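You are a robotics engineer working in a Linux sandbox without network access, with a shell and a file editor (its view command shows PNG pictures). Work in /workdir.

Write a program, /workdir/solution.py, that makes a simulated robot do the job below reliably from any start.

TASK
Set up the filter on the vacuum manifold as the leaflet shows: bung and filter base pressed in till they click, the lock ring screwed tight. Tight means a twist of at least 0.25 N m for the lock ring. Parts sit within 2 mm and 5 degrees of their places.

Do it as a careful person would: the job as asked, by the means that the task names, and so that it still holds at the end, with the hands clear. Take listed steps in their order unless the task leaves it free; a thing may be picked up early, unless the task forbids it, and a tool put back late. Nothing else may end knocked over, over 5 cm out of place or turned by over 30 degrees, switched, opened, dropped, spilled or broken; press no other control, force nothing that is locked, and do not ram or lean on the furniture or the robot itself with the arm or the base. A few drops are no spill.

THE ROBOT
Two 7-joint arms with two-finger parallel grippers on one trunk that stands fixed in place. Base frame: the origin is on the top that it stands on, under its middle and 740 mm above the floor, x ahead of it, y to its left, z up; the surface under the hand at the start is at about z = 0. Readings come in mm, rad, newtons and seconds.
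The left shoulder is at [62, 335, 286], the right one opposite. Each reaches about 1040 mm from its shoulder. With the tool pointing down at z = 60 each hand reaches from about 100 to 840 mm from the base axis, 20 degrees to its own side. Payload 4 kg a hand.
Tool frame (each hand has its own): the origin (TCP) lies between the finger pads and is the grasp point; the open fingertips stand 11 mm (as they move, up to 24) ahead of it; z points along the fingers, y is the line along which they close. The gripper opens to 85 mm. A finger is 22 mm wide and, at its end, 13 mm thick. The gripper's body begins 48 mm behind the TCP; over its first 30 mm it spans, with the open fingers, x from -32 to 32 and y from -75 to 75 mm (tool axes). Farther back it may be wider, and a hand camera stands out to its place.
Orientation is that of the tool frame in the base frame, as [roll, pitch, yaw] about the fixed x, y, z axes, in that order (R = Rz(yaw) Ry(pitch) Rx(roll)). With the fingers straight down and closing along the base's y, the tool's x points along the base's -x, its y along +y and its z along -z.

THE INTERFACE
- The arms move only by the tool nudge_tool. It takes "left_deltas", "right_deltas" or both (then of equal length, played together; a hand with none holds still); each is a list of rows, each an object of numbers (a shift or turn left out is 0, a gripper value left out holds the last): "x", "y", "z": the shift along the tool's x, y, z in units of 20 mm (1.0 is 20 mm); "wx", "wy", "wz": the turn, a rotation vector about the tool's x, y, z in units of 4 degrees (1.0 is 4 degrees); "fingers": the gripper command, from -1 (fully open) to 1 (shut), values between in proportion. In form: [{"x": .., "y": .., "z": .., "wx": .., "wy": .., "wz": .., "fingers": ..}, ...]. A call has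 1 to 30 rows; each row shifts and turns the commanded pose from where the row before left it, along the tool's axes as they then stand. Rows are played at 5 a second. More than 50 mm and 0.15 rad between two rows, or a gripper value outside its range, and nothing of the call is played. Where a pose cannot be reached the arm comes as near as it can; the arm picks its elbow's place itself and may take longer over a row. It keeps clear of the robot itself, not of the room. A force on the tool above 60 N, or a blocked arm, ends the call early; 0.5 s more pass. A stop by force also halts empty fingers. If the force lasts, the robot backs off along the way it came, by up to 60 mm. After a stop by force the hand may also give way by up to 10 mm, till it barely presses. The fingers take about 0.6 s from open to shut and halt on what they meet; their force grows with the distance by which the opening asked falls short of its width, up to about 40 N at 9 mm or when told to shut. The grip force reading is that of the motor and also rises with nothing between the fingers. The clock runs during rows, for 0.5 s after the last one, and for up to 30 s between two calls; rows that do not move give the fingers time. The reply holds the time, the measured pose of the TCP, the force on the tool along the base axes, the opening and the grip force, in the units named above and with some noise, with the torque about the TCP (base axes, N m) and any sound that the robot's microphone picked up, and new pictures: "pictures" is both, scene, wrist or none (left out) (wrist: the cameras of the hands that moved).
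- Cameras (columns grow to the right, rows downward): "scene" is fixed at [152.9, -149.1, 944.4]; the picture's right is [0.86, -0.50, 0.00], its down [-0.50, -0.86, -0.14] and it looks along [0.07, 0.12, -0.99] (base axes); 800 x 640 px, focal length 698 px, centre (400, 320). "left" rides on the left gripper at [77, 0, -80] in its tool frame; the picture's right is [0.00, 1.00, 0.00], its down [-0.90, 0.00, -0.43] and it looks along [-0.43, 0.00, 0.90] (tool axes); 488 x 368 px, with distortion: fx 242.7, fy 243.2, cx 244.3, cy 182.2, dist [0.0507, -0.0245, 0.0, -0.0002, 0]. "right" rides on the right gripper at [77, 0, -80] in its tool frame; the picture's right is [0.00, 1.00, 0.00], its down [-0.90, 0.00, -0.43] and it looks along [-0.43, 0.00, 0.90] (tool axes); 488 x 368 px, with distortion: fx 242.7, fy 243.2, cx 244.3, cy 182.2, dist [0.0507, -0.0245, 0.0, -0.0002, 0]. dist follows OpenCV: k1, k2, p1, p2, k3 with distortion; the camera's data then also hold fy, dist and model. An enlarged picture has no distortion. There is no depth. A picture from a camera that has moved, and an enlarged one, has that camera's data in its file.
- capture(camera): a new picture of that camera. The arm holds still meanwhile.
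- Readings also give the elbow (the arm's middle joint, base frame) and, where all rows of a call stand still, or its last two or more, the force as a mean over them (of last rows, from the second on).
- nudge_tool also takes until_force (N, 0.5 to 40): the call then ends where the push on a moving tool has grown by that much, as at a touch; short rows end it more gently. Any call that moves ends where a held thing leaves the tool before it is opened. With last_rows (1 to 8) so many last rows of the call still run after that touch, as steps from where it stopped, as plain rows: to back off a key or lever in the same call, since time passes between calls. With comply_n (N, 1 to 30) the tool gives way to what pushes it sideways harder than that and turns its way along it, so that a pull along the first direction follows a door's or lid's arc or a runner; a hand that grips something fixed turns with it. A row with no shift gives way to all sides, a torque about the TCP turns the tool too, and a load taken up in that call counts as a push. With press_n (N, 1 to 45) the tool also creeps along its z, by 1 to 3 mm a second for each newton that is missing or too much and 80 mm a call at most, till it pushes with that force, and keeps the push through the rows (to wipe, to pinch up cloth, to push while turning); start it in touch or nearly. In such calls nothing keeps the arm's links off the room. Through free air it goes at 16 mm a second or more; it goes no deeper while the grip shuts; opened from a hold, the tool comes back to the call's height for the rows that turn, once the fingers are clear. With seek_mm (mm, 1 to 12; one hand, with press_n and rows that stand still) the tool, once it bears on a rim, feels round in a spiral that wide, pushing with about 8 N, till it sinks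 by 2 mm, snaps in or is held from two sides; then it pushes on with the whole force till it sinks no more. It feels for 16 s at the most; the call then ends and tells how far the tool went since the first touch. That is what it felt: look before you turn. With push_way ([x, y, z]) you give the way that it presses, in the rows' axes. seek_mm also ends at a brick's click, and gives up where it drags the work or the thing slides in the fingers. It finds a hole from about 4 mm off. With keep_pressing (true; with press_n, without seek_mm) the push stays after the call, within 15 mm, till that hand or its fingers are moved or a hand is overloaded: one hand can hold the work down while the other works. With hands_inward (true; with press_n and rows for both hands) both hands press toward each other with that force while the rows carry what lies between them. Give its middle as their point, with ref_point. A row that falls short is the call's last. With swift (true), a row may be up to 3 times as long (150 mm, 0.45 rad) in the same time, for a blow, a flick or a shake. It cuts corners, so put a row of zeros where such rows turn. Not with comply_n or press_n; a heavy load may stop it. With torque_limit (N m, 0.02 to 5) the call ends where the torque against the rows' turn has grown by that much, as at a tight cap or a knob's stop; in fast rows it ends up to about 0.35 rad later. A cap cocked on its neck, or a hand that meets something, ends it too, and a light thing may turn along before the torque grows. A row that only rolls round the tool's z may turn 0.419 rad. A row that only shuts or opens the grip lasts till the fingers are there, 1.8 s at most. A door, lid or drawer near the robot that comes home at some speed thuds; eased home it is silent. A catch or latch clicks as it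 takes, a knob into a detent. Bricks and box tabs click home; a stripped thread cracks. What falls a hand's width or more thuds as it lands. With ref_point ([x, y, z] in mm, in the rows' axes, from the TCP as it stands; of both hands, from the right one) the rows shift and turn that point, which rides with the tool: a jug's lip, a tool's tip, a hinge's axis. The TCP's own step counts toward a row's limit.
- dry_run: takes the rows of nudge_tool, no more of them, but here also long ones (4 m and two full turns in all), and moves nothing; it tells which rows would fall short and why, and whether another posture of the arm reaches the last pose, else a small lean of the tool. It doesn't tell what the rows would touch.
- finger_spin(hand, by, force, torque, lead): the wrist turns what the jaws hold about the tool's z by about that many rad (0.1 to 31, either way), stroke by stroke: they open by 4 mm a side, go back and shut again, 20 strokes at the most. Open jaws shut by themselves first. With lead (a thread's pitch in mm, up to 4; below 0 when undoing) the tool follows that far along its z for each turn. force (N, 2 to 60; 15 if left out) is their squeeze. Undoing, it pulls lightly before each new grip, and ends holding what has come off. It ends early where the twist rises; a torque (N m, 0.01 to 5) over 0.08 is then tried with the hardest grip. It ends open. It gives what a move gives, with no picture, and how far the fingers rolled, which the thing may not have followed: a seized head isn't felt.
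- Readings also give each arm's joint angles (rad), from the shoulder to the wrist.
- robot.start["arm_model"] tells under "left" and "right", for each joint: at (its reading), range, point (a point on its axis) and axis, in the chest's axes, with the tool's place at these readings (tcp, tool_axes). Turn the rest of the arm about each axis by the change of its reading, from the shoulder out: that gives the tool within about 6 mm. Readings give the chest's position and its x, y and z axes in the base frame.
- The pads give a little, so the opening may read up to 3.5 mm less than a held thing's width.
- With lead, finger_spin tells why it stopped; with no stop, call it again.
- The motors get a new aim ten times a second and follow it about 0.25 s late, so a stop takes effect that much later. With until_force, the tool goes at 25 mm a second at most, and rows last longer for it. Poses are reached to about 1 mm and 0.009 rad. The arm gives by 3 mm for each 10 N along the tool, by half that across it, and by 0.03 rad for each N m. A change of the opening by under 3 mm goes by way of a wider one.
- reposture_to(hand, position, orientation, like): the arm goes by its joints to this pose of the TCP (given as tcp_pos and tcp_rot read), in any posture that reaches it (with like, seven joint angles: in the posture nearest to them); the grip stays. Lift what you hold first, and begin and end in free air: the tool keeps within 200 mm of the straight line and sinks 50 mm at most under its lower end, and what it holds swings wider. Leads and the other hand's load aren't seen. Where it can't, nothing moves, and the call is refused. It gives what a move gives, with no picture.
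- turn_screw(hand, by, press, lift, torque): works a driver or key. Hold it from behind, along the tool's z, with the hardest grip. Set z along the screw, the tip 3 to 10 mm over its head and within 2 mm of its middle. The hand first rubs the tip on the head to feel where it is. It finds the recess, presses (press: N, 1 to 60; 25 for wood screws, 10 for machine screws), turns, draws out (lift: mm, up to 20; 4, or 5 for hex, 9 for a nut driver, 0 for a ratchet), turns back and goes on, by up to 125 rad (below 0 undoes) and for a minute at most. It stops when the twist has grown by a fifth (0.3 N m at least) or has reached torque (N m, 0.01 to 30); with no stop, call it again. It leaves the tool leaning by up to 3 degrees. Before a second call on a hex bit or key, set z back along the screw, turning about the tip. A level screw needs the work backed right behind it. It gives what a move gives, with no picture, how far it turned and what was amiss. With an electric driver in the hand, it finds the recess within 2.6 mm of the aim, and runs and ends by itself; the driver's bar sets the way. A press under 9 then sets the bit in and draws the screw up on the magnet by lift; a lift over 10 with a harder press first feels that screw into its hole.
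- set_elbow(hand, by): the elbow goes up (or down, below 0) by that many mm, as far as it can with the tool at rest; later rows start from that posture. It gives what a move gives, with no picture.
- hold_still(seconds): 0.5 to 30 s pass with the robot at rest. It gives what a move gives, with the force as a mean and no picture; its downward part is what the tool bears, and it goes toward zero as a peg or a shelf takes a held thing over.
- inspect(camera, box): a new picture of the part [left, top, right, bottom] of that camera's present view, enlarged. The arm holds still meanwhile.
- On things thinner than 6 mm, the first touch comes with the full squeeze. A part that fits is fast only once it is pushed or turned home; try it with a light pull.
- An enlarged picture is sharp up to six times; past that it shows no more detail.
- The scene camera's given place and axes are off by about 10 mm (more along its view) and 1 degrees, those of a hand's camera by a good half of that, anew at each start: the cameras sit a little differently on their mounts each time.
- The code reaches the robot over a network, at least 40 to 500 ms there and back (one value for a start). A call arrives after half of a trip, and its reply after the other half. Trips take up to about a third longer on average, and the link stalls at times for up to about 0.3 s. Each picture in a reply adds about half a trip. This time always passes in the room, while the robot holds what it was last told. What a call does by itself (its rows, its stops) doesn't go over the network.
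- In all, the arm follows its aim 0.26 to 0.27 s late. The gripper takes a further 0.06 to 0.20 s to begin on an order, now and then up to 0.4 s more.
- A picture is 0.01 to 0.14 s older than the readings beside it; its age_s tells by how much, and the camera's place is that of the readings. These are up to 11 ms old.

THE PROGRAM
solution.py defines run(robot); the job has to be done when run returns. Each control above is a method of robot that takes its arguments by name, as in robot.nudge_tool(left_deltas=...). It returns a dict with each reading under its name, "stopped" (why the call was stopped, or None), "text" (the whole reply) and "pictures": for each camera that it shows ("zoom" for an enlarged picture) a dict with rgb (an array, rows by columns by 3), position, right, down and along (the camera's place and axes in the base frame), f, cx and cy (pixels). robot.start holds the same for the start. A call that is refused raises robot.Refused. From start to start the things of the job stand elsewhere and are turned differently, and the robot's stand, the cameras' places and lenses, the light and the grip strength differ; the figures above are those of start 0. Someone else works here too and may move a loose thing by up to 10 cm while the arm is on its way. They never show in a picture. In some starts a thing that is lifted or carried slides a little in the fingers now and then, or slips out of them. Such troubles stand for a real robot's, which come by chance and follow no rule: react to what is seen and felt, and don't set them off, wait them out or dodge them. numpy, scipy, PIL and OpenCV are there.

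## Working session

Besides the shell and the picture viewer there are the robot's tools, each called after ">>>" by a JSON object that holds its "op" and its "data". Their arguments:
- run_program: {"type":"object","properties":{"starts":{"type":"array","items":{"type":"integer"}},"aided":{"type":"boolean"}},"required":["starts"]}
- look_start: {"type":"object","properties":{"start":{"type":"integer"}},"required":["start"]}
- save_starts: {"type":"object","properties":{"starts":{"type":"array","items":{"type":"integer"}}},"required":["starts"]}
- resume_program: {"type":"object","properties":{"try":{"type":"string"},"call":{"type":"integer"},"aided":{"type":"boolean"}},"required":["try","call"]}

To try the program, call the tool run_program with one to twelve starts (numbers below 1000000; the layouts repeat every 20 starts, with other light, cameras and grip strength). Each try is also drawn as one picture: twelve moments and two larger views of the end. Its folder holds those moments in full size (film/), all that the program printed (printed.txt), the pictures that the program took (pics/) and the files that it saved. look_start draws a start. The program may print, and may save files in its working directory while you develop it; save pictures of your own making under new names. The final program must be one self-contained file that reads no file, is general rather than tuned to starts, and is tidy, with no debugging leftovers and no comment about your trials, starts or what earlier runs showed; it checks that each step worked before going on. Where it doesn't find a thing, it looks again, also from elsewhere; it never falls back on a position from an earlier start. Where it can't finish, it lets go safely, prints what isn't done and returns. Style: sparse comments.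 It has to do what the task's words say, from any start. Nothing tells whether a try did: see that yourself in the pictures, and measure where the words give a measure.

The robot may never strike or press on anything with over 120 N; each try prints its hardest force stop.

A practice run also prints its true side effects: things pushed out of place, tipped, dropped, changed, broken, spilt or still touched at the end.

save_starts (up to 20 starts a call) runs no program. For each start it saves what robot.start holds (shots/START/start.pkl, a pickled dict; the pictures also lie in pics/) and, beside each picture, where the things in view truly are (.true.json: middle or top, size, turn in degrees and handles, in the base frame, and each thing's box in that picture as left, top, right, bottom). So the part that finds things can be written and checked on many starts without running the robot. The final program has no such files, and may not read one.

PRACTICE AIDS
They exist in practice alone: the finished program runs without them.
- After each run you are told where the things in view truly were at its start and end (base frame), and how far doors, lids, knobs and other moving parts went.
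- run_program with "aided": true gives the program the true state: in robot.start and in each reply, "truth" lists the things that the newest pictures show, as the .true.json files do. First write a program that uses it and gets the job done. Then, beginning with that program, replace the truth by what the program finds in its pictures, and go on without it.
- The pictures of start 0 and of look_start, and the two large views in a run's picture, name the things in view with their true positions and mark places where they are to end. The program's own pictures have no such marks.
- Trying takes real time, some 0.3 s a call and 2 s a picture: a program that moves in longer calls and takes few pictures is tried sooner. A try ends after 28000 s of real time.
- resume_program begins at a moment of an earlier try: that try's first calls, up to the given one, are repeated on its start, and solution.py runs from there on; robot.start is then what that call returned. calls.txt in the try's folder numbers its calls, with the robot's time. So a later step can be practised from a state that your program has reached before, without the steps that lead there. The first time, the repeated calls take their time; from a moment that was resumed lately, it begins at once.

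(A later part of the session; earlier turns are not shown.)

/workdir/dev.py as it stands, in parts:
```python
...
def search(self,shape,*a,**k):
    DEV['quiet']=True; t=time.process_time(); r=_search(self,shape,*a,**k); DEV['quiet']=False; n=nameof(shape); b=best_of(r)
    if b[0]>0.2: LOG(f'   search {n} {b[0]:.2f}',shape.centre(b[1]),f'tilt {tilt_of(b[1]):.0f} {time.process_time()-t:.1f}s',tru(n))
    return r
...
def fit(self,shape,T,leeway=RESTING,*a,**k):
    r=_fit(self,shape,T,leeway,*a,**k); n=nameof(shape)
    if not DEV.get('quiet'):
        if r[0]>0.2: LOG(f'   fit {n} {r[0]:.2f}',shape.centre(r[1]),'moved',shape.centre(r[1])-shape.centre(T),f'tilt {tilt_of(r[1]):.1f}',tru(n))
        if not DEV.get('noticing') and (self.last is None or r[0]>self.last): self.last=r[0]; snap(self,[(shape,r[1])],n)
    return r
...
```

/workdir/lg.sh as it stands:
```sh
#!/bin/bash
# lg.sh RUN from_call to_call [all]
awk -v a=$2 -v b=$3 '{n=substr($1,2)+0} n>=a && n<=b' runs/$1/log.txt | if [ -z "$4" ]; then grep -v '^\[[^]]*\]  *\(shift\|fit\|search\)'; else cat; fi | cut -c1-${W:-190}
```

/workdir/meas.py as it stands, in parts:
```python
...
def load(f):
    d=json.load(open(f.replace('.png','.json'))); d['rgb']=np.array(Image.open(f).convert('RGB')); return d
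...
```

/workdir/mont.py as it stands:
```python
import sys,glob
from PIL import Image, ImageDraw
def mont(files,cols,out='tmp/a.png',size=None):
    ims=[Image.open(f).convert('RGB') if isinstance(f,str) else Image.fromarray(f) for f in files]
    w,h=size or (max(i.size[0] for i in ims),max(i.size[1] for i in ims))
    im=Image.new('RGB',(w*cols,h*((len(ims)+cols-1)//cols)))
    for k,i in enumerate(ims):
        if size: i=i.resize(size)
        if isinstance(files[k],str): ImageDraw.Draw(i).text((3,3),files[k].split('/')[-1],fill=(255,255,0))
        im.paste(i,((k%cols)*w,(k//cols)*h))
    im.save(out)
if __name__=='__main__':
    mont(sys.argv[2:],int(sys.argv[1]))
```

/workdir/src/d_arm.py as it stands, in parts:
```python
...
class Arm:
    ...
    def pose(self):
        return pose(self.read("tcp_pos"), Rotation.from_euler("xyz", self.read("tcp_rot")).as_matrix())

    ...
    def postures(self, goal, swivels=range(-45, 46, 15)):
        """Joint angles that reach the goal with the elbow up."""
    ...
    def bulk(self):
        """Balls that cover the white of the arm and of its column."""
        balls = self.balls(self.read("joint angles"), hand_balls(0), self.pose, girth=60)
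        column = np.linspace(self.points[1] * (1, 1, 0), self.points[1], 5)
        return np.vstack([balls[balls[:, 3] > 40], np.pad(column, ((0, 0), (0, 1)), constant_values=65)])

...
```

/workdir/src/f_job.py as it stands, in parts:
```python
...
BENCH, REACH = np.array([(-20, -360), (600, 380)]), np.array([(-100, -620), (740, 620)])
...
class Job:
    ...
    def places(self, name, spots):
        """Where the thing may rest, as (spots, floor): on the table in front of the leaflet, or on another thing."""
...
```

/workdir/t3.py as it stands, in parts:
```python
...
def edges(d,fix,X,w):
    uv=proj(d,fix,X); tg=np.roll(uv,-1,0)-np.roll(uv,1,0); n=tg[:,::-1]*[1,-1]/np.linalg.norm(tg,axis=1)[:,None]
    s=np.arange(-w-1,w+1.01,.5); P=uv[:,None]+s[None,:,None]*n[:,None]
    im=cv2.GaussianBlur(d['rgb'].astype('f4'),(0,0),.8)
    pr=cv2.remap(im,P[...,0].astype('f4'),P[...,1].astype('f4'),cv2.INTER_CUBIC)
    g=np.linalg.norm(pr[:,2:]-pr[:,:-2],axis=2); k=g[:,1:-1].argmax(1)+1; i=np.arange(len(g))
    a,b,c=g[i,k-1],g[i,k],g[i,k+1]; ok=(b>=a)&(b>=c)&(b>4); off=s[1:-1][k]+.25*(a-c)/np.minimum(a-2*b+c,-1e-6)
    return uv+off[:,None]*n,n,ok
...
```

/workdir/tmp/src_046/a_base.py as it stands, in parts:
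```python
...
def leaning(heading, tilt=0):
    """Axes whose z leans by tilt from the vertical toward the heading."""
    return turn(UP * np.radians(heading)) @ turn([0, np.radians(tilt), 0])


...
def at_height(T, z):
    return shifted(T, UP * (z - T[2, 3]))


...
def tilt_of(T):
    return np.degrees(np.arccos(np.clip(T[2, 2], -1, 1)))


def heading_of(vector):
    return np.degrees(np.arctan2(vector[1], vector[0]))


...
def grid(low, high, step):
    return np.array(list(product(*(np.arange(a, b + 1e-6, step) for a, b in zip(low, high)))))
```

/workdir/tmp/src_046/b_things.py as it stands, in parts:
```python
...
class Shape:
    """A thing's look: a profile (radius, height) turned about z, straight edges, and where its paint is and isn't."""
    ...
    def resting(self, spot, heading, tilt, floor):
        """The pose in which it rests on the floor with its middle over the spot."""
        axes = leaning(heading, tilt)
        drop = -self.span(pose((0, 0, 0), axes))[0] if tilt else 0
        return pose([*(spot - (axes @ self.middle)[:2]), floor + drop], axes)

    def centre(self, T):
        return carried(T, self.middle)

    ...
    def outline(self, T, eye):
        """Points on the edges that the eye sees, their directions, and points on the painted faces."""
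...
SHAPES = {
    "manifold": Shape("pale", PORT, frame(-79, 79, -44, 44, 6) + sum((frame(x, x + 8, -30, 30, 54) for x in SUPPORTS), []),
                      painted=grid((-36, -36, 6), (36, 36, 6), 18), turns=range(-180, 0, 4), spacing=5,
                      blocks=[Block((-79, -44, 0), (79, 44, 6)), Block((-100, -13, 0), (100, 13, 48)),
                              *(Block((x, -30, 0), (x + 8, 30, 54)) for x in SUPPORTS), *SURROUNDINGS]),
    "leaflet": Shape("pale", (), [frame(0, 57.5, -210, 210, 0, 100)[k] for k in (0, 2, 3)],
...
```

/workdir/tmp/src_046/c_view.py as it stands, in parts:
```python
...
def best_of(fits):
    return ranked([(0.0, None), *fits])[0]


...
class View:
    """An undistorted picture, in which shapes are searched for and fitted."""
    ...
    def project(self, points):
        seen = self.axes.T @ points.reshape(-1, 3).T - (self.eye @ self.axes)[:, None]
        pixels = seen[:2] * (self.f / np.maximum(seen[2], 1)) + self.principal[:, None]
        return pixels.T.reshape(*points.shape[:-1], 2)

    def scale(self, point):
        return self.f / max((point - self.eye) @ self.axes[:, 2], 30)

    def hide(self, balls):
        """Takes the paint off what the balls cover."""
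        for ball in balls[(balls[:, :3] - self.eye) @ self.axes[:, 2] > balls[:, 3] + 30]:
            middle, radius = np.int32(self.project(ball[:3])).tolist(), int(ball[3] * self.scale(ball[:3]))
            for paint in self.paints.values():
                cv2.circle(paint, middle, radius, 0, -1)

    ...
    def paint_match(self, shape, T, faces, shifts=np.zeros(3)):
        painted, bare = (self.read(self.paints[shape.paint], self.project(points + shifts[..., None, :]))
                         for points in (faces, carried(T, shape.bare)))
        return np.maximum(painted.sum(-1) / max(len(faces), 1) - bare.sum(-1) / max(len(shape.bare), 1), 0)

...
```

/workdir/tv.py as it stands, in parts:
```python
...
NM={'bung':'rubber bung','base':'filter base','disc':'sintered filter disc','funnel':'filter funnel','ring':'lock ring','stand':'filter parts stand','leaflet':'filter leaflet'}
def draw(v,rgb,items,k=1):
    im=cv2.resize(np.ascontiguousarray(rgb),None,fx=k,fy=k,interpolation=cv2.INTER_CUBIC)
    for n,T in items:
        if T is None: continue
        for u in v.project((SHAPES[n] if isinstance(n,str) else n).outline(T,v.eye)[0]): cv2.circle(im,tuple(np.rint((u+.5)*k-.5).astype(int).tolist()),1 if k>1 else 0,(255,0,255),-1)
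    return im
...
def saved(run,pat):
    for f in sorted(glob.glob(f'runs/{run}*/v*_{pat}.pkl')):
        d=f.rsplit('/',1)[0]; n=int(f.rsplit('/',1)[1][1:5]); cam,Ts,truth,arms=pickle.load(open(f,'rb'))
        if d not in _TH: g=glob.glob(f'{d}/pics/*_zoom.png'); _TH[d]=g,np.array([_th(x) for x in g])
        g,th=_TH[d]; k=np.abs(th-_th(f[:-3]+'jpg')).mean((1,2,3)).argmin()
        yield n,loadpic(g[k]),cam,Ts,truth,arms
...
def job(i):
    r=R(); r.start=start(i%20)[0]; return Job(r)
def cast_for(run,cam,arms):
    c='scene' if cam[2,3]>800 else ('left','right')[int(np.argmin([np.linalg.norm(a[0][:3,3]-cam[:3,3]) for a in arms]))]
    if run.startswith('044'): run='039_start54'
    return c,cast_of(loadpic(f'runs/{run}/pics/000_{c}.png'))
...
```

```bash
cd /workdir; grep -c leant runs/047_*/log.txt; grep -h "elbow off" runs/047_start89/log.txt | cut -c1-150 | tail -22; grep -n "=== step\|FAILED\|heard" runs/047_start85/log.txt | cut -c1-200
```

```text
runs/047_start76/log.txt:0
runs/047_start78/log.txt:0
runs/047_start85/log.txt:0
runs/047_start89/log.txt:0
[263 768s cpu154]    elbow off [  0.   14.5 -16.5] -> [  0.   14.5 -16.5] tool moved [0. 0. 0.]
[269 784s cpu154]    elbow off [  7.   20.7 -37.2] -> [-3.1  2.2  6. ] tool moved [ 0.   0.  -0.1]
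[274 797s cpu154]    elbow off [-5.6 -4.4 11.6] -> [-5.6 -4.4 11.6] tool moved [0. 0. 0.]
[279 810s cpu154]    elbow off [-5.1  0.2  9.1] -> [-5.1  0.2  9.1] tool moved [0. 0. 0.]
[284 823s cpu154]    elbow off [-2.   1.4  8. ] -> [-2.   1.4  8. ] tool moved [0. 0. 0.]
[289 836s cpu154]    elbow off [-4.3 -0.4 12.7] -> [-4.3 -0.4 12.7] tool moved [0. 0. 0.]
[294 849s cpu154]    elbow off [-3.7  1.   6. ] -> [-3.7  1.   6. ] tool moved [0. 0. 0.]
[299 861s cpu154]    elbow off [-3.6 -0.5  7.6] -> [-3.6 -0.5  7.6] tool moved [0. 0. 0.]
[304 874s cpu154]    elbow off [-0.5 -0.7  6.2] -> [-0.5 -0.7  6.2] tool moved [0. 0. 0.]
[309 887s cpu154]    elbow off [-1.5  3.7  1.7] -> [-1.5  3.7  1.7] tool moved [0. 0. 0.]
[314 900s cpu154]    elbow off [-2.8  3.5 -3.2] -> [-2.8  3.5 -3.2] tool moved [0. 0. 0.]
[319 912s cpu154]    elbow off [ 1.   6.3 -4.4] -> [ 1.   6.3 -4.4] tool moved [0. 0. 0.]
[324 925s cpu154]    elbow off [ 1.5  7.1 -5.7] -> [ 1.5  7.1 -5.7] tool moved [0. 0. 0.]
[329 937s cpu154]    elbow off [ 1.1  5.4 -6.3] -> [ 1.1  5.4 -6.3] tool moved [0. 0. 0.]
[334 950s cpu154]    elbow off [-0.1  3.8 -5.3] -> [-0.1  3.8 -5.3] tool moved [0. 0. 0.]
[339 964s cpu154]    elbow off [ 2.2  5.7 -3. ] -> [ 2.2  5.7 -3. ] tool moved [0. 0. 0.]
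[344 976s cpu154]    elbow off [  0.6   5.2 -10. ] -> [  0.6   5.2 -10. ] tool moved [0. 0. 0.]
[349 989s cpu154]    elbow off [  1.3   5.1 -11.3] -> [  1.3   5.1 -11.3] tool moved [0. 0. 0.]
[354 1002s cpu155]    elbow off [  4.3   7.3 -13.3] -> [  4.3   7.3 -13.3] tool moved [0. 0. 0.]
[359 1015s cpu155]    elbow off [ 1.7  9.4 -8.7] -> [ 1.7  9.4 -8.7] tool moved [0. 0. 0.]
[364 1027s cpu155]    elbow off [  4.6  15.8 -26.4] -> [  4.6  15.8 -26.4] tool moved [0. 0. 0.]
[370 1041s cpu155]    elbow off [  7.7  21.  -42. ] -> [-1.5 -1.3  5.5] tool moved [-0.1  0.   0. ]
4:[1 0s cpu10] === step; stack [] []
64:[32 104s cpu48] === step; stack [] []
128:[69 222s cpu101]    ! ['heard: snap', "stopped in row 3 (left hand): the force on the tool changed by as much as was asked; the commanded pose now lies on the row's line, as far along as th"]
140:[78 235s cpu101] === step; stack ['bung'] ['snap']
192:[102 326s cpu148] === step; stack ['bung'] ['snap']
234:[133 393s cpu162]    ! ['heard: snap, pop']
246:[142 405s cpu162] === step; stack ['bung', 'base'] ['snap', 'snap', 'pop']
292:[177 470s cpu176] === step; stack ['bung', 'base', 'disc'] ['snap', 'snap', 'pop']
317:[192 513s cpu193] FAILED in put_on the funnel slipped out of the fingers
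318:[192 513s cpu193] === step; stack ['bung', 'base', 'disc'] ['snap', 'snap', 'pop']
348:[197 556s cpu235] FAILED in plan there is no free way for the hand
357:[199 564s cpu241] FAILED in plan there is no free way for the hand
359:[200 574s cpu242] FAILED in plan there is no free way for the hand
360:[200 574s cpu242] FAILED in take the fingers have no room at the funnel
362:[200 574s cpu242] FAILED in make_room the funnel can't be reached
363:[200 574s cpu242] === step; stack ['bung', 'base', 'disc'] ['snap', 'snap', 'pop']
441:[210 674s cpu395] FAILED in plan there is no free way for the hand
443:[211 696s cpu396] FAILED in plan there is no free way for the hand
444:[211 696s cpu396] FAILED in take the fingers have no room at the funnel
446:[211 696s cpu396] FAILED in make_room the funnel can't be reached
447:[211 696s cpu396] === step; stack ['bung', 'base', 'disc'] ['snap', 'snap', 'pop']
559:[230 876s cpu586] FAILED in plan there is no free way for the hand
563:[233 888s cpu593] FAILED in plan there is no free way for the hand
568:[236 900s cpu600] FAILED in plan there is no free way for the hand
569:[236 900s cpu600] FAILED in take the funnel is nowhere to be seen
570:[236 900s cpu600] === step; stack ['bung', 'base', 'disc'] ['snap', 'snap', 'pop']
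598:[240 939s cpu639] FAILED in plan there is no free way for the hand
621:[252 958s cpu666] FAILED in plan there is no free way for the hand
623:[253 982s cpu668] FAILED in plan there is no free way for the hand
624:[253 982s cpu668] FAILED in take the fingers have no room at the funnel
626:[253 982s cpu668] FAILED in make_room the funnel can't be reached
627:[253 982s cpu668] === step; stack ['bung', 'base', 'disc'] ['snap', 'snap', 'pop']
737:[272 1177s cpu880] FAILED in plan there is no free way for the hand
742:[275 1190s cpu888] FAILED in plan there is no free way for the hand
746:[278 1202s cpu895] FAILED in plan there is no free way for the hand
747:[278 1202s cpu895] FAILED in take the funnel is nowhere to be seen
748:[278 1202s cpu895] === step; stack ['bung', 'base', 'disc'] ['snap', 'snap', 'pop']
777:[282 1240s cpu938] FAILED in plan there is no free way for the hand
800:[286 1255s cpu967] FAILED in plan there is no free way for the hand
802:[287 1278s cpu968] FAILED in plan there is no free way for the hand
803:[287 1278s cpu968] FAILED in take the fingers have no room at the funnel
805:[287 1278s cpu968] FAILED in make_room the funnel can't be reached
806:[287 1278s cpu968] === step; stack ['bung', 'base', 'disc'] ['snap', 'snap', 'pop']
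922:[306 1469s cpu1186] FAILED in plan there is no free way for the hand
927:[309 1483s cpu1194] FAILED in plan there is no free way for the hand
932:[312 1495s cpu1201] FAILED in plan there is no free way for the hand
933:[312 1495s cpu1201] FAILED in take the funnel is nowhere to be seen
934:[312 1495s cpu1201] === step; stack ['bung', 'base', 'disc'] ['snap', 'snap', 'pop']
963:[318 1543s cpu1241] FAILED in plan there is no free way for the hand
966:[319 1548s cpu1243] FAILED in take the left hand didn't get there
967:[319 1548s cpu1243] === step; stack ['bung', 'base', 'disc'] ['snap', 'snap', 'pop']
999:[324 1592s cpu1284] FAILED in plan there is no free way for the hand
1002:[325 1598s cpu1285] FAILED in take the left hand didn't get there
1003:[325 1598s cpu1285] === step; stack ['bung', 'base', 'disc'] ['snap', 'snap', 'pop']
1035:[330 1642s cpu1330] FAILED in plan there is no free way for the hand
1045:[332 1647s cpu1336] FAILED in plan there is no free way for the hand
1047:[333 1655s cpu1337] FAILED in plan there is no free way for the hand
1048:[333 1655s cpu1337] FAILED in take the fingers have no room at the funnel
1050:[333 1655s cpu1337] FAILED in make_room the funnel can't be reached
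```

View /workdir/runs/047_start85/film.png

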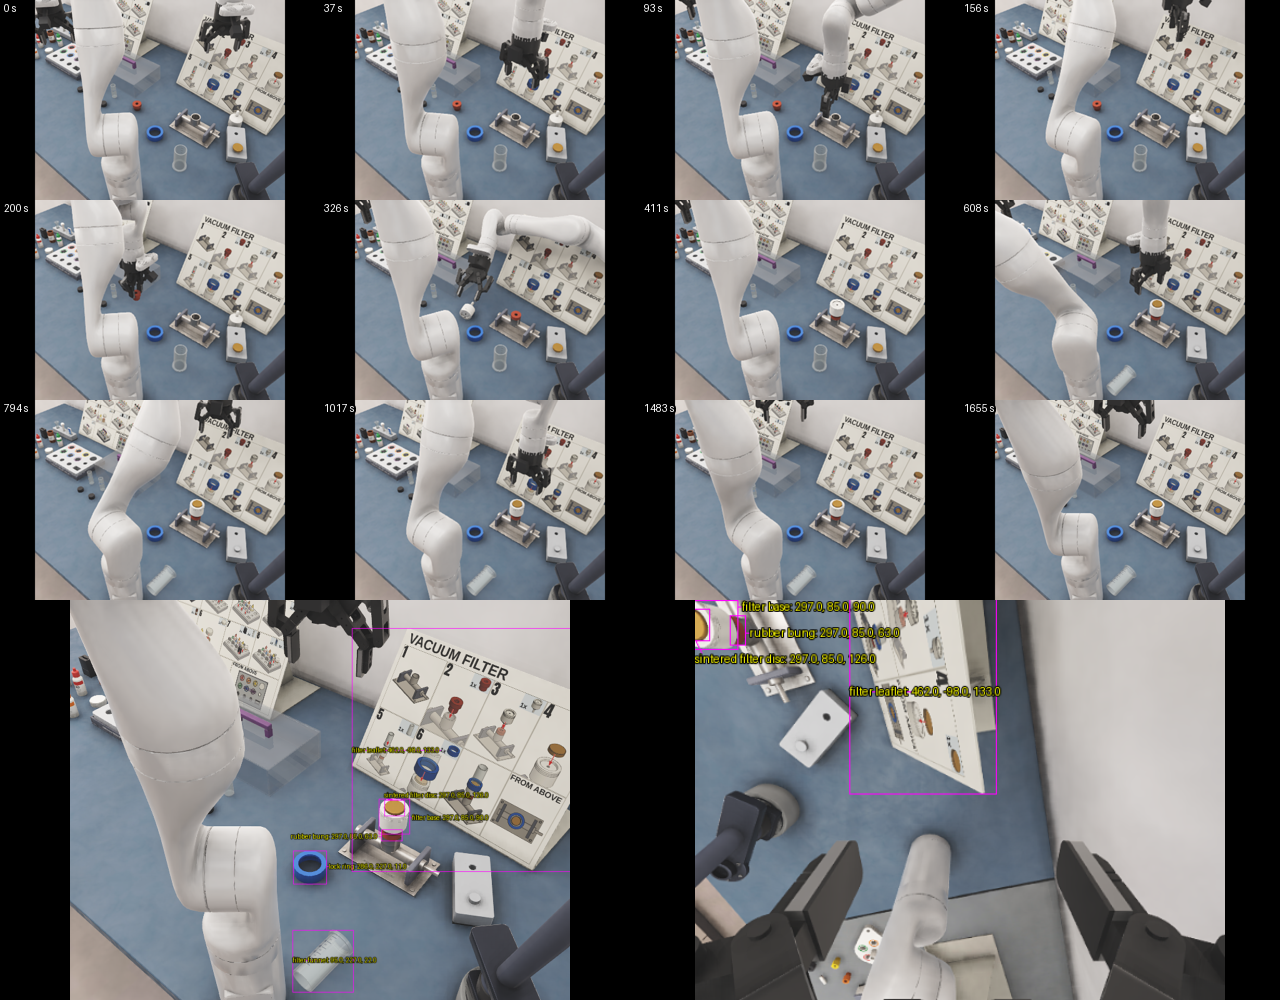

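```bash
cd /workdir && for d in runs/0[0-4]*; do case $d in *046_*) continue;; esac; n=$(grep -c "slipped" $d/printed.txt 2>/dev/null); [ "${n:-0}" -gt 0 ] && echo "$d: $(grep -v sounds $d/printed.txt | tr '\n' ' ' | cut -c1-330)"; done; ls -d runs/0[3-4]* | wc -l; W=220 ./lg.sh 047_start85 180 200 all | cut -c1-200 | grep -v "fit funnel 0.[0-5]" | head -70
```

```text
runs/036_start20: Trouble: the disc slipped out of the fingers. The filter is set up. 
runs/037_start21: Trouble: the disc slipped out of the fingers. Trouble: the disc slipped out of the fingers. The filter is set up. 
runs/044_start54: Trouble: the base isn't where it seemed to be. Trouble: the base isn't where it seemed to be. Trouble: the base isn't where it seemed to be. Trouble: the base isn't where it seemed to be. Trouble: the base slipped out of the fingers. The filter is set up. 
runs/045_start79: Trouble: the base slipped out of the fingers. The filter is set up. 
runs/047_start85: Trouble: the funnel slipped out of the fingers. Trouble: the funnel can't be reached. Trouble: the funnel can't be reached. Trouble: the funnel is nowhere to be seen. Trouble: the funnel can't be reached. Trouble: the funnel is nowhere to be seen. Trouble: the funnel can't be reached. Trouble: the funnel is nowhere to be seen. T
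62
[181 489s cpu186]    fit funnel 0.63 [151.22 162.73  42.5 ] moved [-4.48 -0.21  0.  ] tilt 0.0 
[181 489s cpu187]    search funnel 0.63 [151.21 162.73  42.5 ] tilt 0 1.4s 
[181 489s cpu188]    search funnel 0.22 [314.63  58.26  48.5 ] tilt 180 1.1s 
[181 489s cpu189]    fit ring 0.28 [285.25 227.28  10.5 ] moved [-4.84 -1.34  0.  ] tilt 0.0 
[181 489s cpu190]    search ring 0.29 [285.28 227.28  10.5 ] tilt 0 0.6s 
[181 489s cpu190]   noticed ['funnel']
[181 489s cpu191]   plan right [151. 163. 133.] h30 t-0 way [133] from q [ 0.99  0.59 -0.66  1.36  0.36  1.31 -0.88] 1.4s
[183 497s cpu192]    fit funnel 0.63 [151.75 162.95  42.5 ] moved [0.53 0.22 0.  ] tilt 0.0 
[183 497s cpu192]    fit freely funnel 0.54 [151.95 163.07  43.19] moved [0.21 0.12 0.69] tilt 0.3 
[188 505s cpu192]   fingers right 0 -> 39.4 27.1 at [151.7 163.5  85.2] F [-0.04 -0.1   0.25] 0.0s
[190 508s cpu192] put_on right
[190 508s cpu193]   plan right [297.  85. 260.] h15 t-0 way [260, 260, 260] from q [ 1.06  0.69 -0.54  1.55  0.39  1.02 -1.18] 1.1s
[191 511s cpu193]    ! ['stopped in row 7 (right hand): the held thing left the tool; the commanded pose is now the measured one']
[192 513s cpu193]   fingers right 51 -> 51.5 0.0 at [163.6 156.3 261.8] F [-0.17 -0.13  0.02] 0.0s
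[192 513s cpu193] FAILED in put_on the funnel slipped out of the fingers
[192 513s cpu193] === step; stack ['bung', 'base', 'disc'] ['snap', 'snap', 'pop']
[192 513s cpu193]   plan right [ 350. -240.  410.] h0 t0 way [410] from q [ 1.01  0.55 -0.59  1.36  0.31  1.32 -1.11] 0.7s
[194 518s cpu194]    fit stand 0.84 [207.71 -38.93   0.  ] moved [-0.01  0.    0.  ] tilt 0.0 
[194 518s cpu196]    search funnel 0.29 [350.86  69.06  42.5 ] tilt 180 1.7s 
[194 518s cpu197]    search funnel 0.29 [342.24  69.49  48.5 ] tilt 180 1.2s 
[194 518s cpu200]    search funnel 0.24 [303.46  84.49 168.5 ] tilt 0 0.9s 
[194 518s cpu200]    search funnel 0.25 [299.7   85.39 172.5 ] tilt 0 0.8s 
[194 518s cpu210]    search funnel 0.48 [ 96.52 229.09  21.53] tilt 93 9.6s 
[194 518s cpu212]    search funnel 0.29 [247.86  82.32  27.53] tilt 93 1.8s 
[194 518s cpu214]    search funnel 0.21 [317.04  73.19 147.53] tilt 93 0.8s 
[194 518s cpu215]    search funnel 0.21 [312.13  74.54 151.53] tilt 93 0.8s 
[194 518s cpu218]    search funnel 0.23 [230.48  68.21  54.09] tilt 25 3.1s 
[194 518s cpu222]    search funnel 0.32 [239.23  96.69  47.28] tilt 60 4.0s 
[194 518s cpu226]    search funnel 0.27 [230.88  84.09  44.18] tilt 120 4.2s 
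[194 518s cpu231]    search funnel 0.23 [231.98  68.14  52.78] tilt 155 4.2s 
[194 518s cpu231]    fit freely funnel 0.40 [ 93.48 229.55  26.68] moved [-3.04  0.46  5.15] tilt 92.4 
[194 518s cpu231]    fit freely funnel 0.41 [ 93.49 229.54  26.68] moved [-2.87  0.56  5.15] tilt 92.4 
[194 518s cpu231]    fit freely funnel 0.40 [ 93.37 229.56  26.88] moved [-1.99  1.63  5.35] tilt 92.4 
[194 518s cpu233]    fit ring 0.77 [290.08 228.66  10.5 ] moved [-0.01  0.04  0.  ] tilt 0.0 
[194 518s cpu233]   noticed ['stand', 'funnel', 'ring']
[194 518s cpu234]   plan right [342.  85. 175.] h0 t0 way [175] from q [ 0.14 -0.02 -0.16  1.54 -0.    1.62 -0.29] 1.3s
[196 551s cpu234]    fit disc 0.73 [297.17  85.17 125.97] moved [ 0.13  0.26 -0.03] tilt 0.3 
[196 551s cpu234]    fit disc 0.73 [297.18  85.17 125.98] moved [ 0.14  0.26 -2.02] tilt 0.3 
[196 551s cpu234]    fit disc 0.29 [297.07  85.05 128.65] moved [ 0.03  0.15 -1.35] tilt 0.1 
[196 551s cpu234]    fit disc 0.29 [297.08  85.05 128.75] moved [ 0.04  0.14 -3.25] tilt 0.1 
[196 551s cpu234]    fit disc 0.27 [297.05  84.83 130.19] moved [ 0.01 -0.08 -3.81] tilt 0.1 
[196 551s cpu234]    fit disc 0.24 [297.08  84.93 130.43] moved [ 0.03  0.02 -5.57] tilt 0.1 
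[196 551s cpu234]   sits disc True [ 0.11  0.26 -0.02] tilt 0.3 1.9s
[196 551s cpu235]   plan right [ 350. -240.  410.] h0 t0 way [410] from q [ 0.74  0.61 -0.37  1.51  0.24  1.07 -1.17] 0.6s
[197 556s cpu235] take funnel
[197 556s cpu235] FAILED in plan there is no free way for the hand
[197 556s cpu236]   plan left [ 97. 229. 250.] h-15 t0 way [250] from q [-0.57  0.2  -0.01  1.3   0.    1.64  0.56] 1.1s
[199 564s cpu240]    search funnel 0.39 [ 96.17 226.12  21.53] tilt 93 2.8s 
[199 564s cpu241]    fit freely funnel 0.36 [ 97.13 226.11  26.66] moved [ 2.16 -1.37  5.13] tilt 87.5 
[199 564s cpu241]    fit freely funnel 0.28 [ 96.46 226.2   23.19] moved [0.29 0.07 1.66] tilt 92.4 
[199 564s cpu241]    fit freely funnel 0.35 [ 97.15 226.12  26.75] moved [-0.46  1.78  5.22] tilt 87.5 
[199 564s cpu241]    fit freely funnel 0.29 [ 96.45 226.2   23.18] moved [0.28 0.06 1.65] tilt 92.4 
[199 564s cpu241]   noticed ['funnel']
[199 564s cpu241] FAILED in plan there is no free way for the hand
[199 564s cpu242]   plan left [400. 540. 410.] h-30 t0 way [410] from q [ 0.73 -0.49 -0.23  2.36 -0.11  1.26 -0.64] 0.6s
[200 574s cpu242] FAILED in plan there is no free way for the hand
[200 574s cpu242] FAILED in take the fingers have no room at the funnel
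[200 574s cpu242] make_room funnel
[200 574s cpu242] FAILED in make_room the funnel can't be reached
[200 574s cpu242] === step; stack ['bung', 'base', 'disc'] ['snap', 'snap', 'pop']
```

```bash
cd /workdir && ls runs/047_start85/v*notice.jpg | head -40 | tr '\n' ' '; cat > t40.py <<'EOF'
from tv import *
def crops(run,ns,C,R=75):
    ims=[]; sh=SHAPES['funnel']
    for n,pic,cam,Ts,truth,arms in saved(run,'notice'):
        if n not in ns: continue
        c,cast=cast_for(run,cam,arms); v=View(pic,cam,cast)
        s,T=best_of(v.fit(sh,sh.resting(np.array(C[:2],float),h,92.6,0),reach=4) for h in range(0,360,10))
        pm=v.paint_match(sh,T,sh.outline(T,v.eye)[2]); print(run,n,c,f'score {s:.2f} paint {pm:.2f}',sh.centre(T),round(heading_of(T[:3,2])))
        u=v.project(np.array(C,float)); sc=v.scale(np.array(C,float)); k=4; r=int(R*sc*k); x,y=(u*k).astype(int)
        for rgb,items in ((pic['rgb'],[]),((np.dstack([v.paints[sh.paint]*0.6,v.edges.max(0),v.edges.max(0)])*255).astype(np.uint8),[('funnel',T)])):
            im=cv2.copyMakeBorder(draw(v,rgb,items,k),r,r,r,r,cv2.BORDER_CONSTANT); ims.append(cv2.resize(im[y:y+2*r,x:x+2*r],(380,380),interpolation=cv2.INTER_AREA))
    return ims
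mont(crops('047_start85',(194,199,210,252,286,332),(95,227,22)),4)
EOF
OMP_NUM_THREADS=1 python3 t40.py
```

```text
runs/047_start85/v0001_notice.jpg runs/047_start85/v0006_notice.jpg runs/047_start85/v0008_notice.jpg runs/047_start85/v0034_notice.jpg runs/047_start85/v0036_notice.jpg runs/047_start85/v0038_notice.jpg runs/047_start85/v0040_notice.jpg runs/047_start85/v0042_notice.jpg runs/047_start85/v0045_notice.jpg runs/047_start85/v0048_notice.jpg runs/047_start85/v0080_notice.jpg runs/047_start85/v0082_notice.jpg runs/047_start85/v0104_notice.jpg runs/047_start85/v0106_notice.jpg runs/047_start85/v0144_notice.jpg runs/047_start85/v0146_notice.jpg runs/047_start85/v0179_notice.jpg runs/047_start85/v0181_notice.jpg runs/047_start85/v0194_notice.jpg runs/047_start85/v0199_notice.jpg runs/047_start85/v0201_notice.jpg runs/047_start85/v0206_notice.jpg runs/047_start85/v0208_notice.jpg runs/047_start85/v0210_notice.jpg runs/047_start85/v0212_notice.jpg runs/047_start85/v0217_notice.jpg runs/047_start85/v0219_notice.jpg runs/047_start85/v0221_notice.jpg runs/047_start85/v0223_notice.jpg runs/047_start85/v0226_notice.jpg runs/047_start85/v0229_notice.jpg runs/047_start85/v0232_notice.jpg runs/047_start85/v0235_notice.jpg runs/047_start85/v0237_notice.jpg runs/047_start85/v0252_notice.jpg runs/047_start85/v0254_notice.jpg runs/047_start85/v0259_notice.jpg runs/047_start85/v0261_notice.jpg runs/047_start85/v0263_notice.jpg runs/047_start85/v0265_notice.jpg 047_start85 194 left score 0.48 paint 0.91 [ 96.44 229.06  21.53] 131
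047_start85 199 left score 0.41 paint 0.81 [ 94.96 227.51  21.53] 131
047_start85 210 left score 0.45 paint 0.95 [ 97.57 225.7   21.53] 131
047_start85 252 left score 0.39 paint 0.87 [ 95.66 227.87  21.53] 131
047_start85 286 left score 0.44 paint 0.94 [ 94.84 227.88  21.53] 131
047_start85 332 left score 0.41 paint 0.85 [ 95.03 227.46  21.53] 131
```

View /workdir/tmp/a.png

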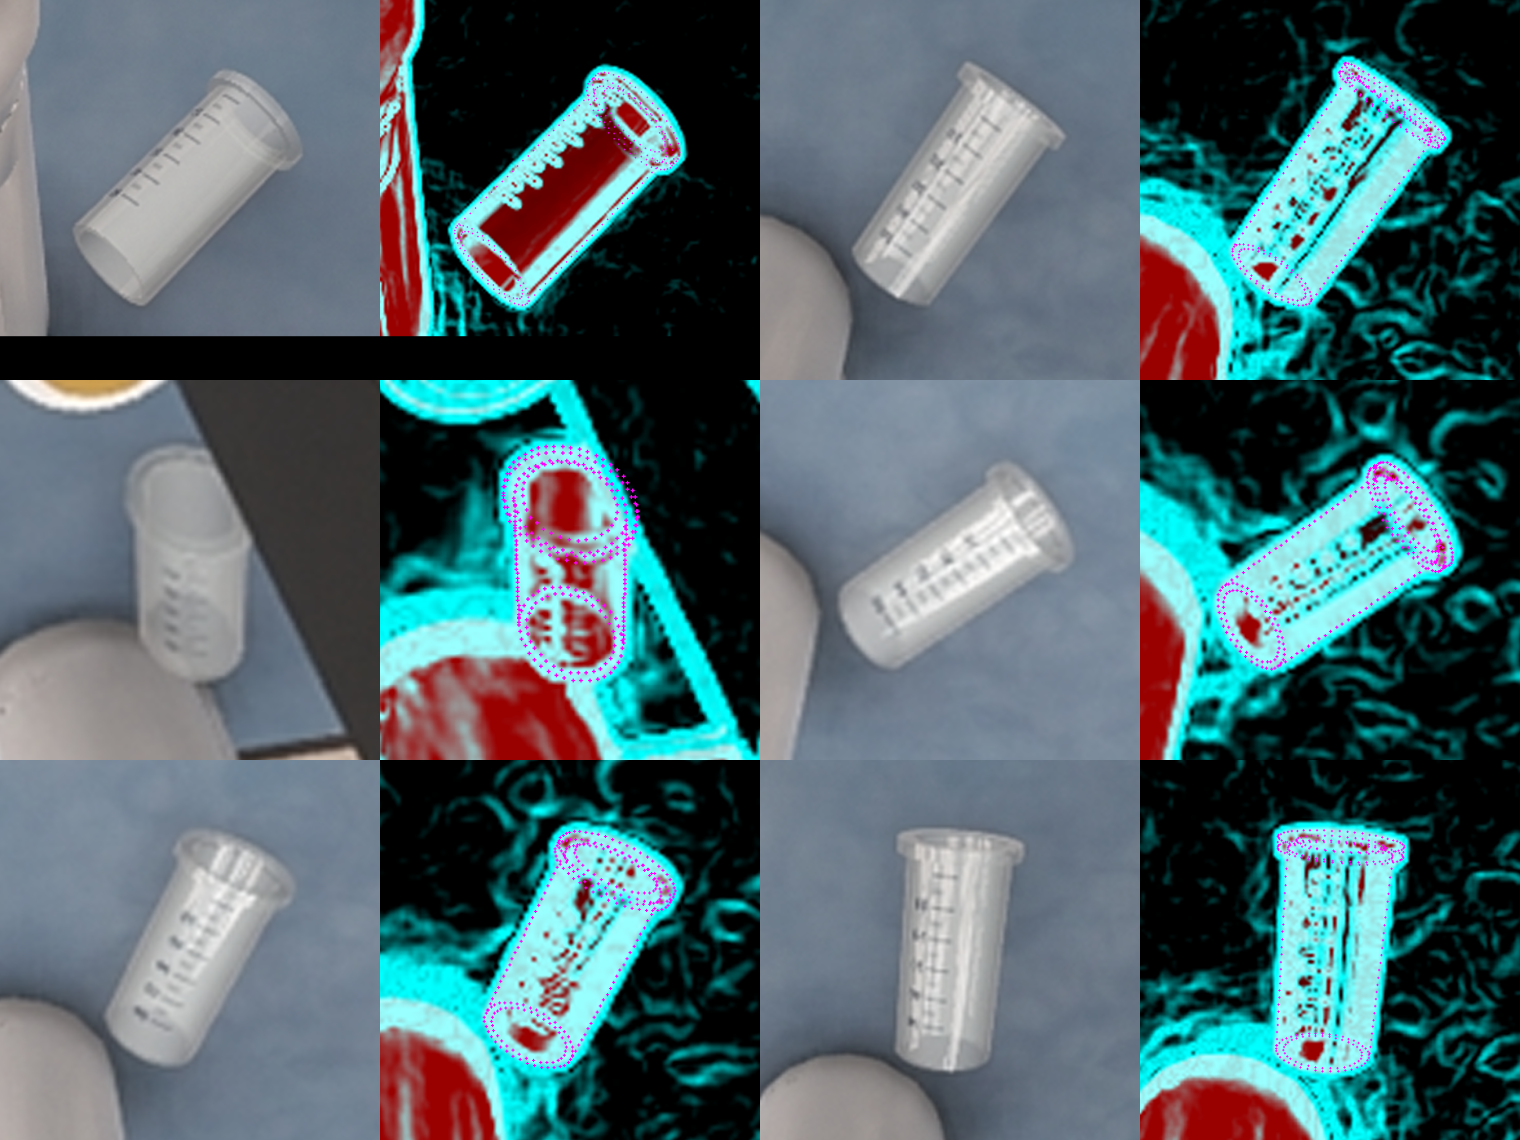

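```bash
cd /workdir && cat > t41.py <<'EOF'
from tv import *
import copy
f=SHAPES['funnel']
def variant(kind):
    s=Shape('x',f.profile.tolist(),tilts=f.tilts,spacing=3); s.paint='glass'
    if kind=='see': return f
    if kind=='third':
        base=s.in_sight
        s.in_sight=lambda p,e: base(p,e)|(np.arange(len(p))%3==0)
    return s
V={k:variant(k) for k in ('see','third','opaque')}
def row(tag,v,T,**k): print(tag,' '.join(f"{n} {v.fit(s,T,**k)[0]:.2f} d{np.linalg.norm((v.fit(s,T,**k)[1]-T)[:3,3]):.1f}" for n,s in V.items()),flush=True)
for run,ns,C in (('047_start85',(194,199,210,252,286,332),(95,227)),):
  for n,pic,cam,Ts,truth,arms in saved(run,'notice'):
    if n in ns:
        c,cast=cast_for(run,cam,arms); v=View(pic,cam,cast); row(f'lying {run} {n}',v,f.resting(np.array(C,float),131,92.6,0))
for run in ('046_start103','046_start101','046_start108','046_start109','046_start102'):
  k=0
  for n,pic,cam,Ts,truth,arms in saved(run,'notice'):
    t=truth.get(NM['funnel'])
    if not t: continue
    c,cast=cast_for(run,cam,arms); v=View(pic,cam,cast); C=np.array(t['centre'],float); u=v.project(C)
    if not ((u>40)&(u<v.size-40)).all(): continue
    k+=1
    if k%5: continue
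    fits=[v.fit(f,pose(C-leaning(h,t['tilt'])@f.middle,leaning(h,t['tilt']))) for h in (range(0,360,10) if t['tilt']%180>3 else (0,))]
    s,T=best_of(fits)
    if s>0.15: row(f"{run} {n} {c} tilt {t['tilt']} z {C[2]}",v,T)
    if k>45: break
for run in ('047_start76','047_start78','047_start89','045_start60','045_start61','045_start64'):
  for n,pic,cam,Ts,truth,arms in saved(run,'funnel'):
    c,cast=cast_for(run,cam,arms); v=View(pic,cam,cast); row(f'close {run} {n} z {Ts[0][2,3]:.0f}',v,Ts[0],reach=2)
EOF
OMP_NUM_THREADS=1 timeout 550 python3 t41.py
```

```text
lying 047_start85 194 see 0.48 d2.7 third 0.54 d2.6 opaque 0.60 d2.5
lying 047_start85 199 see 0.41 d0.4 third 0.47 d0.2 opaque 0.55 d0.2
lying 047_start85 210 see 0.45 d3.0 third 0.50 d3.2 opaque 0.54 d3.4
lying 047_start85 252 see 0.39 d0.9 third 0.46 d0.9 opaque 0.53 d1.0
lying 047_start85 286 see 0.44 d0.8 third 0.51 d0.4 opaque 0.60 d0.3
lying 047_start85 332 see 0.41 d0.3 third 0.49 d0.1 opaque 0.57 d0.0
046_start103 34 right tilt 0 z 43.0 see 0.63 d0.0 third 0.69 d0.1 opaque 0.71 d0.2
046_start103 86 scene tilt 0 z 43.0 see 0.63 d0.0 third 0.68 d0.3 opaque 0.71 d0.6
046_start103 181 right tilt 0 z 43.0 see 0.64 d0.0 third 0.70 d0.1 opaque 0.72 d0.1
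046_start103 280 right tilt 0 z 43.0 see 0.68 d0.0 third 0.71 d0.1 opaque 0.74 d0.1
046_start103 307 left tilt 93 z 22.0 see 0.40 d0.0 third 0.44 d0.4 opaque 0.48 d0.5
046_start103 330 left tilt 93 z 22.0 see 0.32 d0.0 third 0.41 d0.3 opaque 0.48 d0.5
046_start103 369 left tilt 93 z 22.0 see 0.36 d0.2 third 0.45 d0.2 opaque 0.52 d0.1
046_start103 390 left tilt 93 z 22.0 see 0.34 d0.1 third 0.41 d0.4 opaque 0.46 d0.4
046_start103 418 left tilt 93 z 22.0 see 0.49 d0.2 third 0.49 d0.6 opaque 0.50 d1.1
046_start103 437 left tilt 93 z 22.0 see 0.29 d0.1 third 0.36 d0.1 opaque 0.41 d0.2
046_start101 47 scene tilt 0 z 43.0 see 0.68 d0.0 third 0.72 d0.1 opaque 0.74 d0.3
046_start101 139 right tilt 0 z 43.0 see 0.67 d0.6 third 0.71 d0.2 opaque 0.72 d2.2
046_start101 242 scene tilt 0 z 43.0 see 0.67 d0.0 third 0.72 d0.1 opaque 0.74 d0.3
046_start101 316 left tilt 146 z 46.0 see 0.41 d0.0 third 0.46 d0.1 opaque 0.51 d0.1
046_start101 331 left tilt 146 z 46.0 see 0.35 d0.7 third 0.39 d0.2 opaque 0.40 d0.3
046_start101 378 left tilt 146 z 46.0 see 0.39 d0.1 third 0.40 d0.3 opaque 0.41 d0.3
046_start101 425 left tilt 146 z 46.0 see 0.38 d0.9 third 0.41 d1.5 opaque 0.46 d1.5
046_start101 454 left tilt 146 z 46.0 see 0.44 d0.0 third 0.50 d0.1 opaque 0.56 d0.2
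046_start101 513 left tilt 146 z 46.0 see 0.51 d0.1 third 0.59 d0.2 opaque 0.67 d0.3
046_start101 555 left tilt 142 z 46.0 see 0.40 d0.0 third 0.43 d0.2 opaque 0.47 d0.2
046_start108 34 left tilt 0 z 43.0 see 0.62 d0.0 third 0.69 d0.1 opaque 0.74 d0.2
046_start108 108 scene tilt 0 z 43.0 see 0.61 d0.1 third 0.65 d0.1 opaque 0.68 d0.1
046_start108 256 scene tilt 0 z 43.0 see 0.58 d0.0 third 0.61 d0.0 opaque 0.64 d0.0
046_start108 324 scene tilt 0 z 169.0 see 0.56 d0.0 third 0.53 d0.3 opaque 0.50 d2.2
046_start109 56 scene tilt 0 z 43.0 see 0.62 d0.0 third 0.66 d0.0 opaque 0.69 d0.1
046_start109 144 scene tilt 0 z 43.0 see 0.63 d0.0 third 0.66 d0.0 opaque 0.70 d0.1
046_start109 252 scene tilt 0 z 43.0 see 0.63 d0.0 third 0.67 d0.0 opaque 0.70 d0.0
046_start109 312 scene tilt 0 z 169.0 see 0.57 d0.0 third 0.58 d0.0 opaque 0.59 d0.0
046_start102 47 right tilt 0 z 43.0 see 0.64 d3.8 third 0.71 d4.1 opaque 0.72 d3.9
046_start102 151 right tilt 0 z 43.0 see 0.68 d4.1 third 0.72 d3.9 opaque 0.73 d3.8
046_start102 226 right tilt 0 z 43.0 see 0.72 d2.8 third 0.68 d0.4 opaque 0.71 d0.2
046_start102 271 right tilt 0 z 43.0 see 0.65 d0.0 third 0.68 d0.1 opaque 0.71 d0.2
close 047_start76 157 z -0 see 0.62 d0.0 third 0.68 d0.0 opaque 0.73 d0.0
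close 047_start76 167 z 175 see 0.64 d0.0 third 0.68 d0.1 opaque 0.71 d0.1
close 047_start76 184 z 125 see 0.68 d0.0 third 0.70 d0.0 opaque 0.70 d0.0
close 047_start78 149 z 0 see 0.63 d0.0 third 0.71 d0.0 opaque 0.77 d0.1
close 047_start78 159 z 176 see 0.60 d0.0 third 0.65 d0.0 opaque 0.71 d0.0
close 047_start78 175 z 127 see 0.63 d0.2 third 0.68 d0.2 opaque 0.72 d0.3
close 047_start89 135 z -0 see 0.61 d0.0 third 0.71 d0.1 opaque 0.77 d0.1
close 047_start89 145 z 175 see 0.60 d0.1 third 0.68 d0.1 opaque 0.70 d0.1
close 047_start89 160 z 127 see 0.61 d0.6 third 0.63 d0.6 opaque 0.65 d0.6
close 045_start60 139 z -1 see 0.67 d0.0 third 0.73 d0.0 opaque 0.79 d0.0
close 045_start60 149 z 167 see 0.58 d0.0 third 0.65 d0.0 opaque 0.70 d0.0
close 045_start60 168 z 125 see 0.68 d0.4 third 0.70 d0.5 opaque 0.73 d0.5
close 045_start61 138 z -0 see 0.64 d0.0 third 0.72 d0.0 opaque 0.77 d0.0
close 045_start61 148 z 175 see 0.58 d0.0 third 0.65 d0.0 opaque 0.71 d0.0
close 045_start61 165 z 126 see 0.64 d0.1 third 0.68 d0.1 opaque 0.70 d0.1
close 045_start64 132 z -0 see 0.68 d0.0 third 0.74 d0.0 opaque 0.79 d0.0
close 045_start64 142 z 175 see 0.59 d0.0 third 0.62 d0.1 opaque 0.63 d0.1
close 045_start64 159 z 126 see 0.66 d0.4 third 0.70 d0.3 opaque 0.74 d0.3
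```

```bash
cd /workdir && cat > t42.py <<'EOF'
from tv import *
f=SHAPES['funnel']
s=Shape('x',f.profile.tolist(),tilts=f.tilts,spacing=3); s.paint='glass'
V={'see':f,'opaque':s}
for run in sys.argv[1:]:
  j=job(int(run.split('start')[1])); sts=sorted(glob.glob(f'runs/{run}/state*.pkl'))
  L=[x for x in saved(run,'notice')]
  for stf in sts[4:5]:
    st=pickle.load(open(stf,'rb')); n0=int(stf[-8:-4]); j.stack,j.scene_error,j.axis=st[1:4]; j.shaken=True; j.things.update(st[0]); F=f.centre(st[0]['funnel'])
    for n,pic,cam,Ts,truth,arms in [x for x in L if x[0]>n0][:2]:
        c,cast=cast_for(run,cam,arms); v=View(pic,cam,cast)
        for a,(P,_) in zip(j.arms,arms):
            q=min(a.postures(P),key=lambda q:abs(q[2])+abs(q[4])); j.link.reading.update({a.side+'_joint angles':q,a.side+'_tcp_pos':P[:3,3],a.side+'_tcp_rot':Rotation.from_matrix(P[:3,:3]).as_euler('xyz')}); v.hide(a.bulk())
        area=BENCH if c=='scene' else at_height(arms[c=='right'][0]@pose((-15,0,0)),0)[:2,3]+[[-170],[170]]
        out=f'{run} {n} {c}'
        for k,sh in V.items():
            fits=[x for there,floor in j.places('funnel',grid(*area,sh.step)) for x in v.search(sh,there,[floor],sh.tilts)]
            real=[x for x in fits if np.linalg.norm(sh.centre(x[1])[:2]-F[:2])<25]; gh=[x for x in fits if np.linalg.norm(sh.centre(x[1])[:2]-F[:2])>=25]
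            g=best_of(gh); wrong=best_of(x for x in real if tilt_of(x[1])>45)
            out+=f" | {k} real {best_of(x for x in real if tilt_of(x[1])<45)[0]:.2f} wrongtilt {wrong[0]:.2f} ghost {g[0]:.2f} {(sh.centre(g[1])-j.axis).round()} t{tilt_of(g[1]):.0f}"
        print(out,flush=True)
EOF
(OMP_NUM_THREADS=1 timeout 560 python3 t42.py 047_start76 047_start78 047_start89 045_start60 045_start61 > tmp/o1.txt 2>&1 &) ; OMP_NUM_THREADS=1 timeout 560 python3 t42.py 045_start64 045_start66 045_start67 045_start72 045_start74 > tmp/o2.txt 2>&1; sleep 10; cat tmp/o1.txt tmp/o2.txt
```

```text
047_start76 121 scene | see real 0.63 wrongtilt 0.40 ghost 0.40 [-29.  38.  28.] t93 | opaque real 0.70 wrongtilt 0.38 ghost 0.43 [-29.  38.  28.] t93
047_start76 123 left | see real 0.00 wrongtilt 0.00 ghost 0.28 [  12. -191.   52.] t93 | opaque real 0.00 wrongtilt 0.00 ghost 0.35 [  20. -206.   52.] t93
047_start78 113 scene | see real 0.64 wrongtilt 0.40 ghost 0.35 [-29. -42.  28.] t93 | opaque real 0.68 wrongtilt 0.39 ghost 0.39 [-29. -43.  28.] t93
047_start78 115 right | see real 0.00 wrongtilt 0.00 ghost 0.31 [ 100. -195.   52.] t93 | opaque real 0.00 wrongtilt 0.00 ghost 0.33 [  92. -180.   52.] t93
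047_start89 131 scene | see real 0.67 wrongtilt 0.44 ghost 0.36 [-29.  45.  28.] t93 | opaque real 0.77 wrongtilt 0.40 ghost 0.42 [-29.  45.  28.] t93
047_start89 133 right | see real 0.66 wrongtilt 0.43 ghost 0.49 [ 29. 302.  22.] t93 | opaque real 0.76 wrongtilt 0.39 ghost 0.49 [ 30. 302.  22.] t93
045_start60 135 scene | see real 0.67 wrongtilt 0.47 ghost 0.43 [-31.  40.  28.] t93 | opaque real 0.77 wrongtilt 0.41 ghost 0.46 [-31. -36.  28.] t93
045_start60 137 left | see real 0.70 wrongtilt 0.45 ghost 0.44 [ 92. 325.  22.] t93 | opaque real 0.78 wrongtilt 0.37 ghost 0.44 [ 92. 325.  22.] t93
045_start61 134 scene | see real 0.68 wrongtilt 0.49 ghost 0.37 [-31. -42.  28.] t93 | opaque real 0.74 wrongtilt 0.44 ghost 0.46 [-31. -40.  28.] t93
045_start61 136 left | see real 0.55 wrongtilt 0.34 ghost 0.32 [ 58. 324.  22.] t93 | opaque real 0.64 wrongtilt 0.39 ghost 0.40 [ 57. 325.  22.] t93
045_start64 128 scene | see real 0.68 wrongtilt 0.43 ghost 0.37 [-30. -40.  28.] t93 | opaque real 0.80 wrongtilt 0.39 ghost 0.41 [-30. -40.  28.] t93
045_start64 130 right | see real 0.65 wrongtilt 0.46 ghost 0.27 [-226.  111.   43.] t0 | opaque real 0.74 wrongtilt 0.45 ghost 0.31 [-203.  105.   22.] t93
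045_start66 113 scene | see real 0.63 wrongtilt 0.38 ghost 0.43 [-30. -40.  28.] t93 | opaque real 0.69 wrongtilt 0.38 ghost 0.48 [-30. -38.  28.] t93
045_start66 115 left | see real 0.00 wrongtilt 0.00 ghost 0.24 [  11. -196.   52.] t93 | opaque real 0.00 wrongtilt 0.00 ghost 0.29 [  12. -196.   52.] t93
045_start67 136 right | see real 0.00 wrongtilt 0.00 ghost 0.24 [ 149. -760.   22.] t93 | opaque real 0.00 wrongtilt 0.00 ghost 0.23 [  61. -751.   22.] t93
045_start67 138 right | see real 0.60 wrongtilt 0.39 ghost 0.23 [-26.  42.  28.] t93 | opaque real 0.69 wrongtilt 0.36 ghost 0.25 [32. 28. 28.] t93
045_start72 136 scene | see real 0.64 wrongtilt 0.54 ghost 0.37 [-27. -39.  28.] t93 | opaque real 0.71 wrongtilt 0.46 ghost 0.47 [-29. -37.  28.] t93
045_start72 138 left | see real 0.62 wrongtilt 0.41 ghost 0.31 [-37.   2.  48.] t180 | opaque real 0.71 wrongtilt 0.37 ghost 0.42 [34. 30. 28.] t93
045_start74 133 scene | see real 0.72 wrongtilt 0.51 ghost 0.43 [-29.  37.  28.] t93 | opaque real 0.74 wrongtilt 0.58 ghost 0.50 [-29.  37.  28.] t93
045_start74 135 left | see real 0.70 wrongtilt 0.38 ghost 0.20 [-322.  -69.   22.] t93 | opaque real 0.80 wrongtilt 0.38 ghost 0.19 [-341.  -78.   22.] t93
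```

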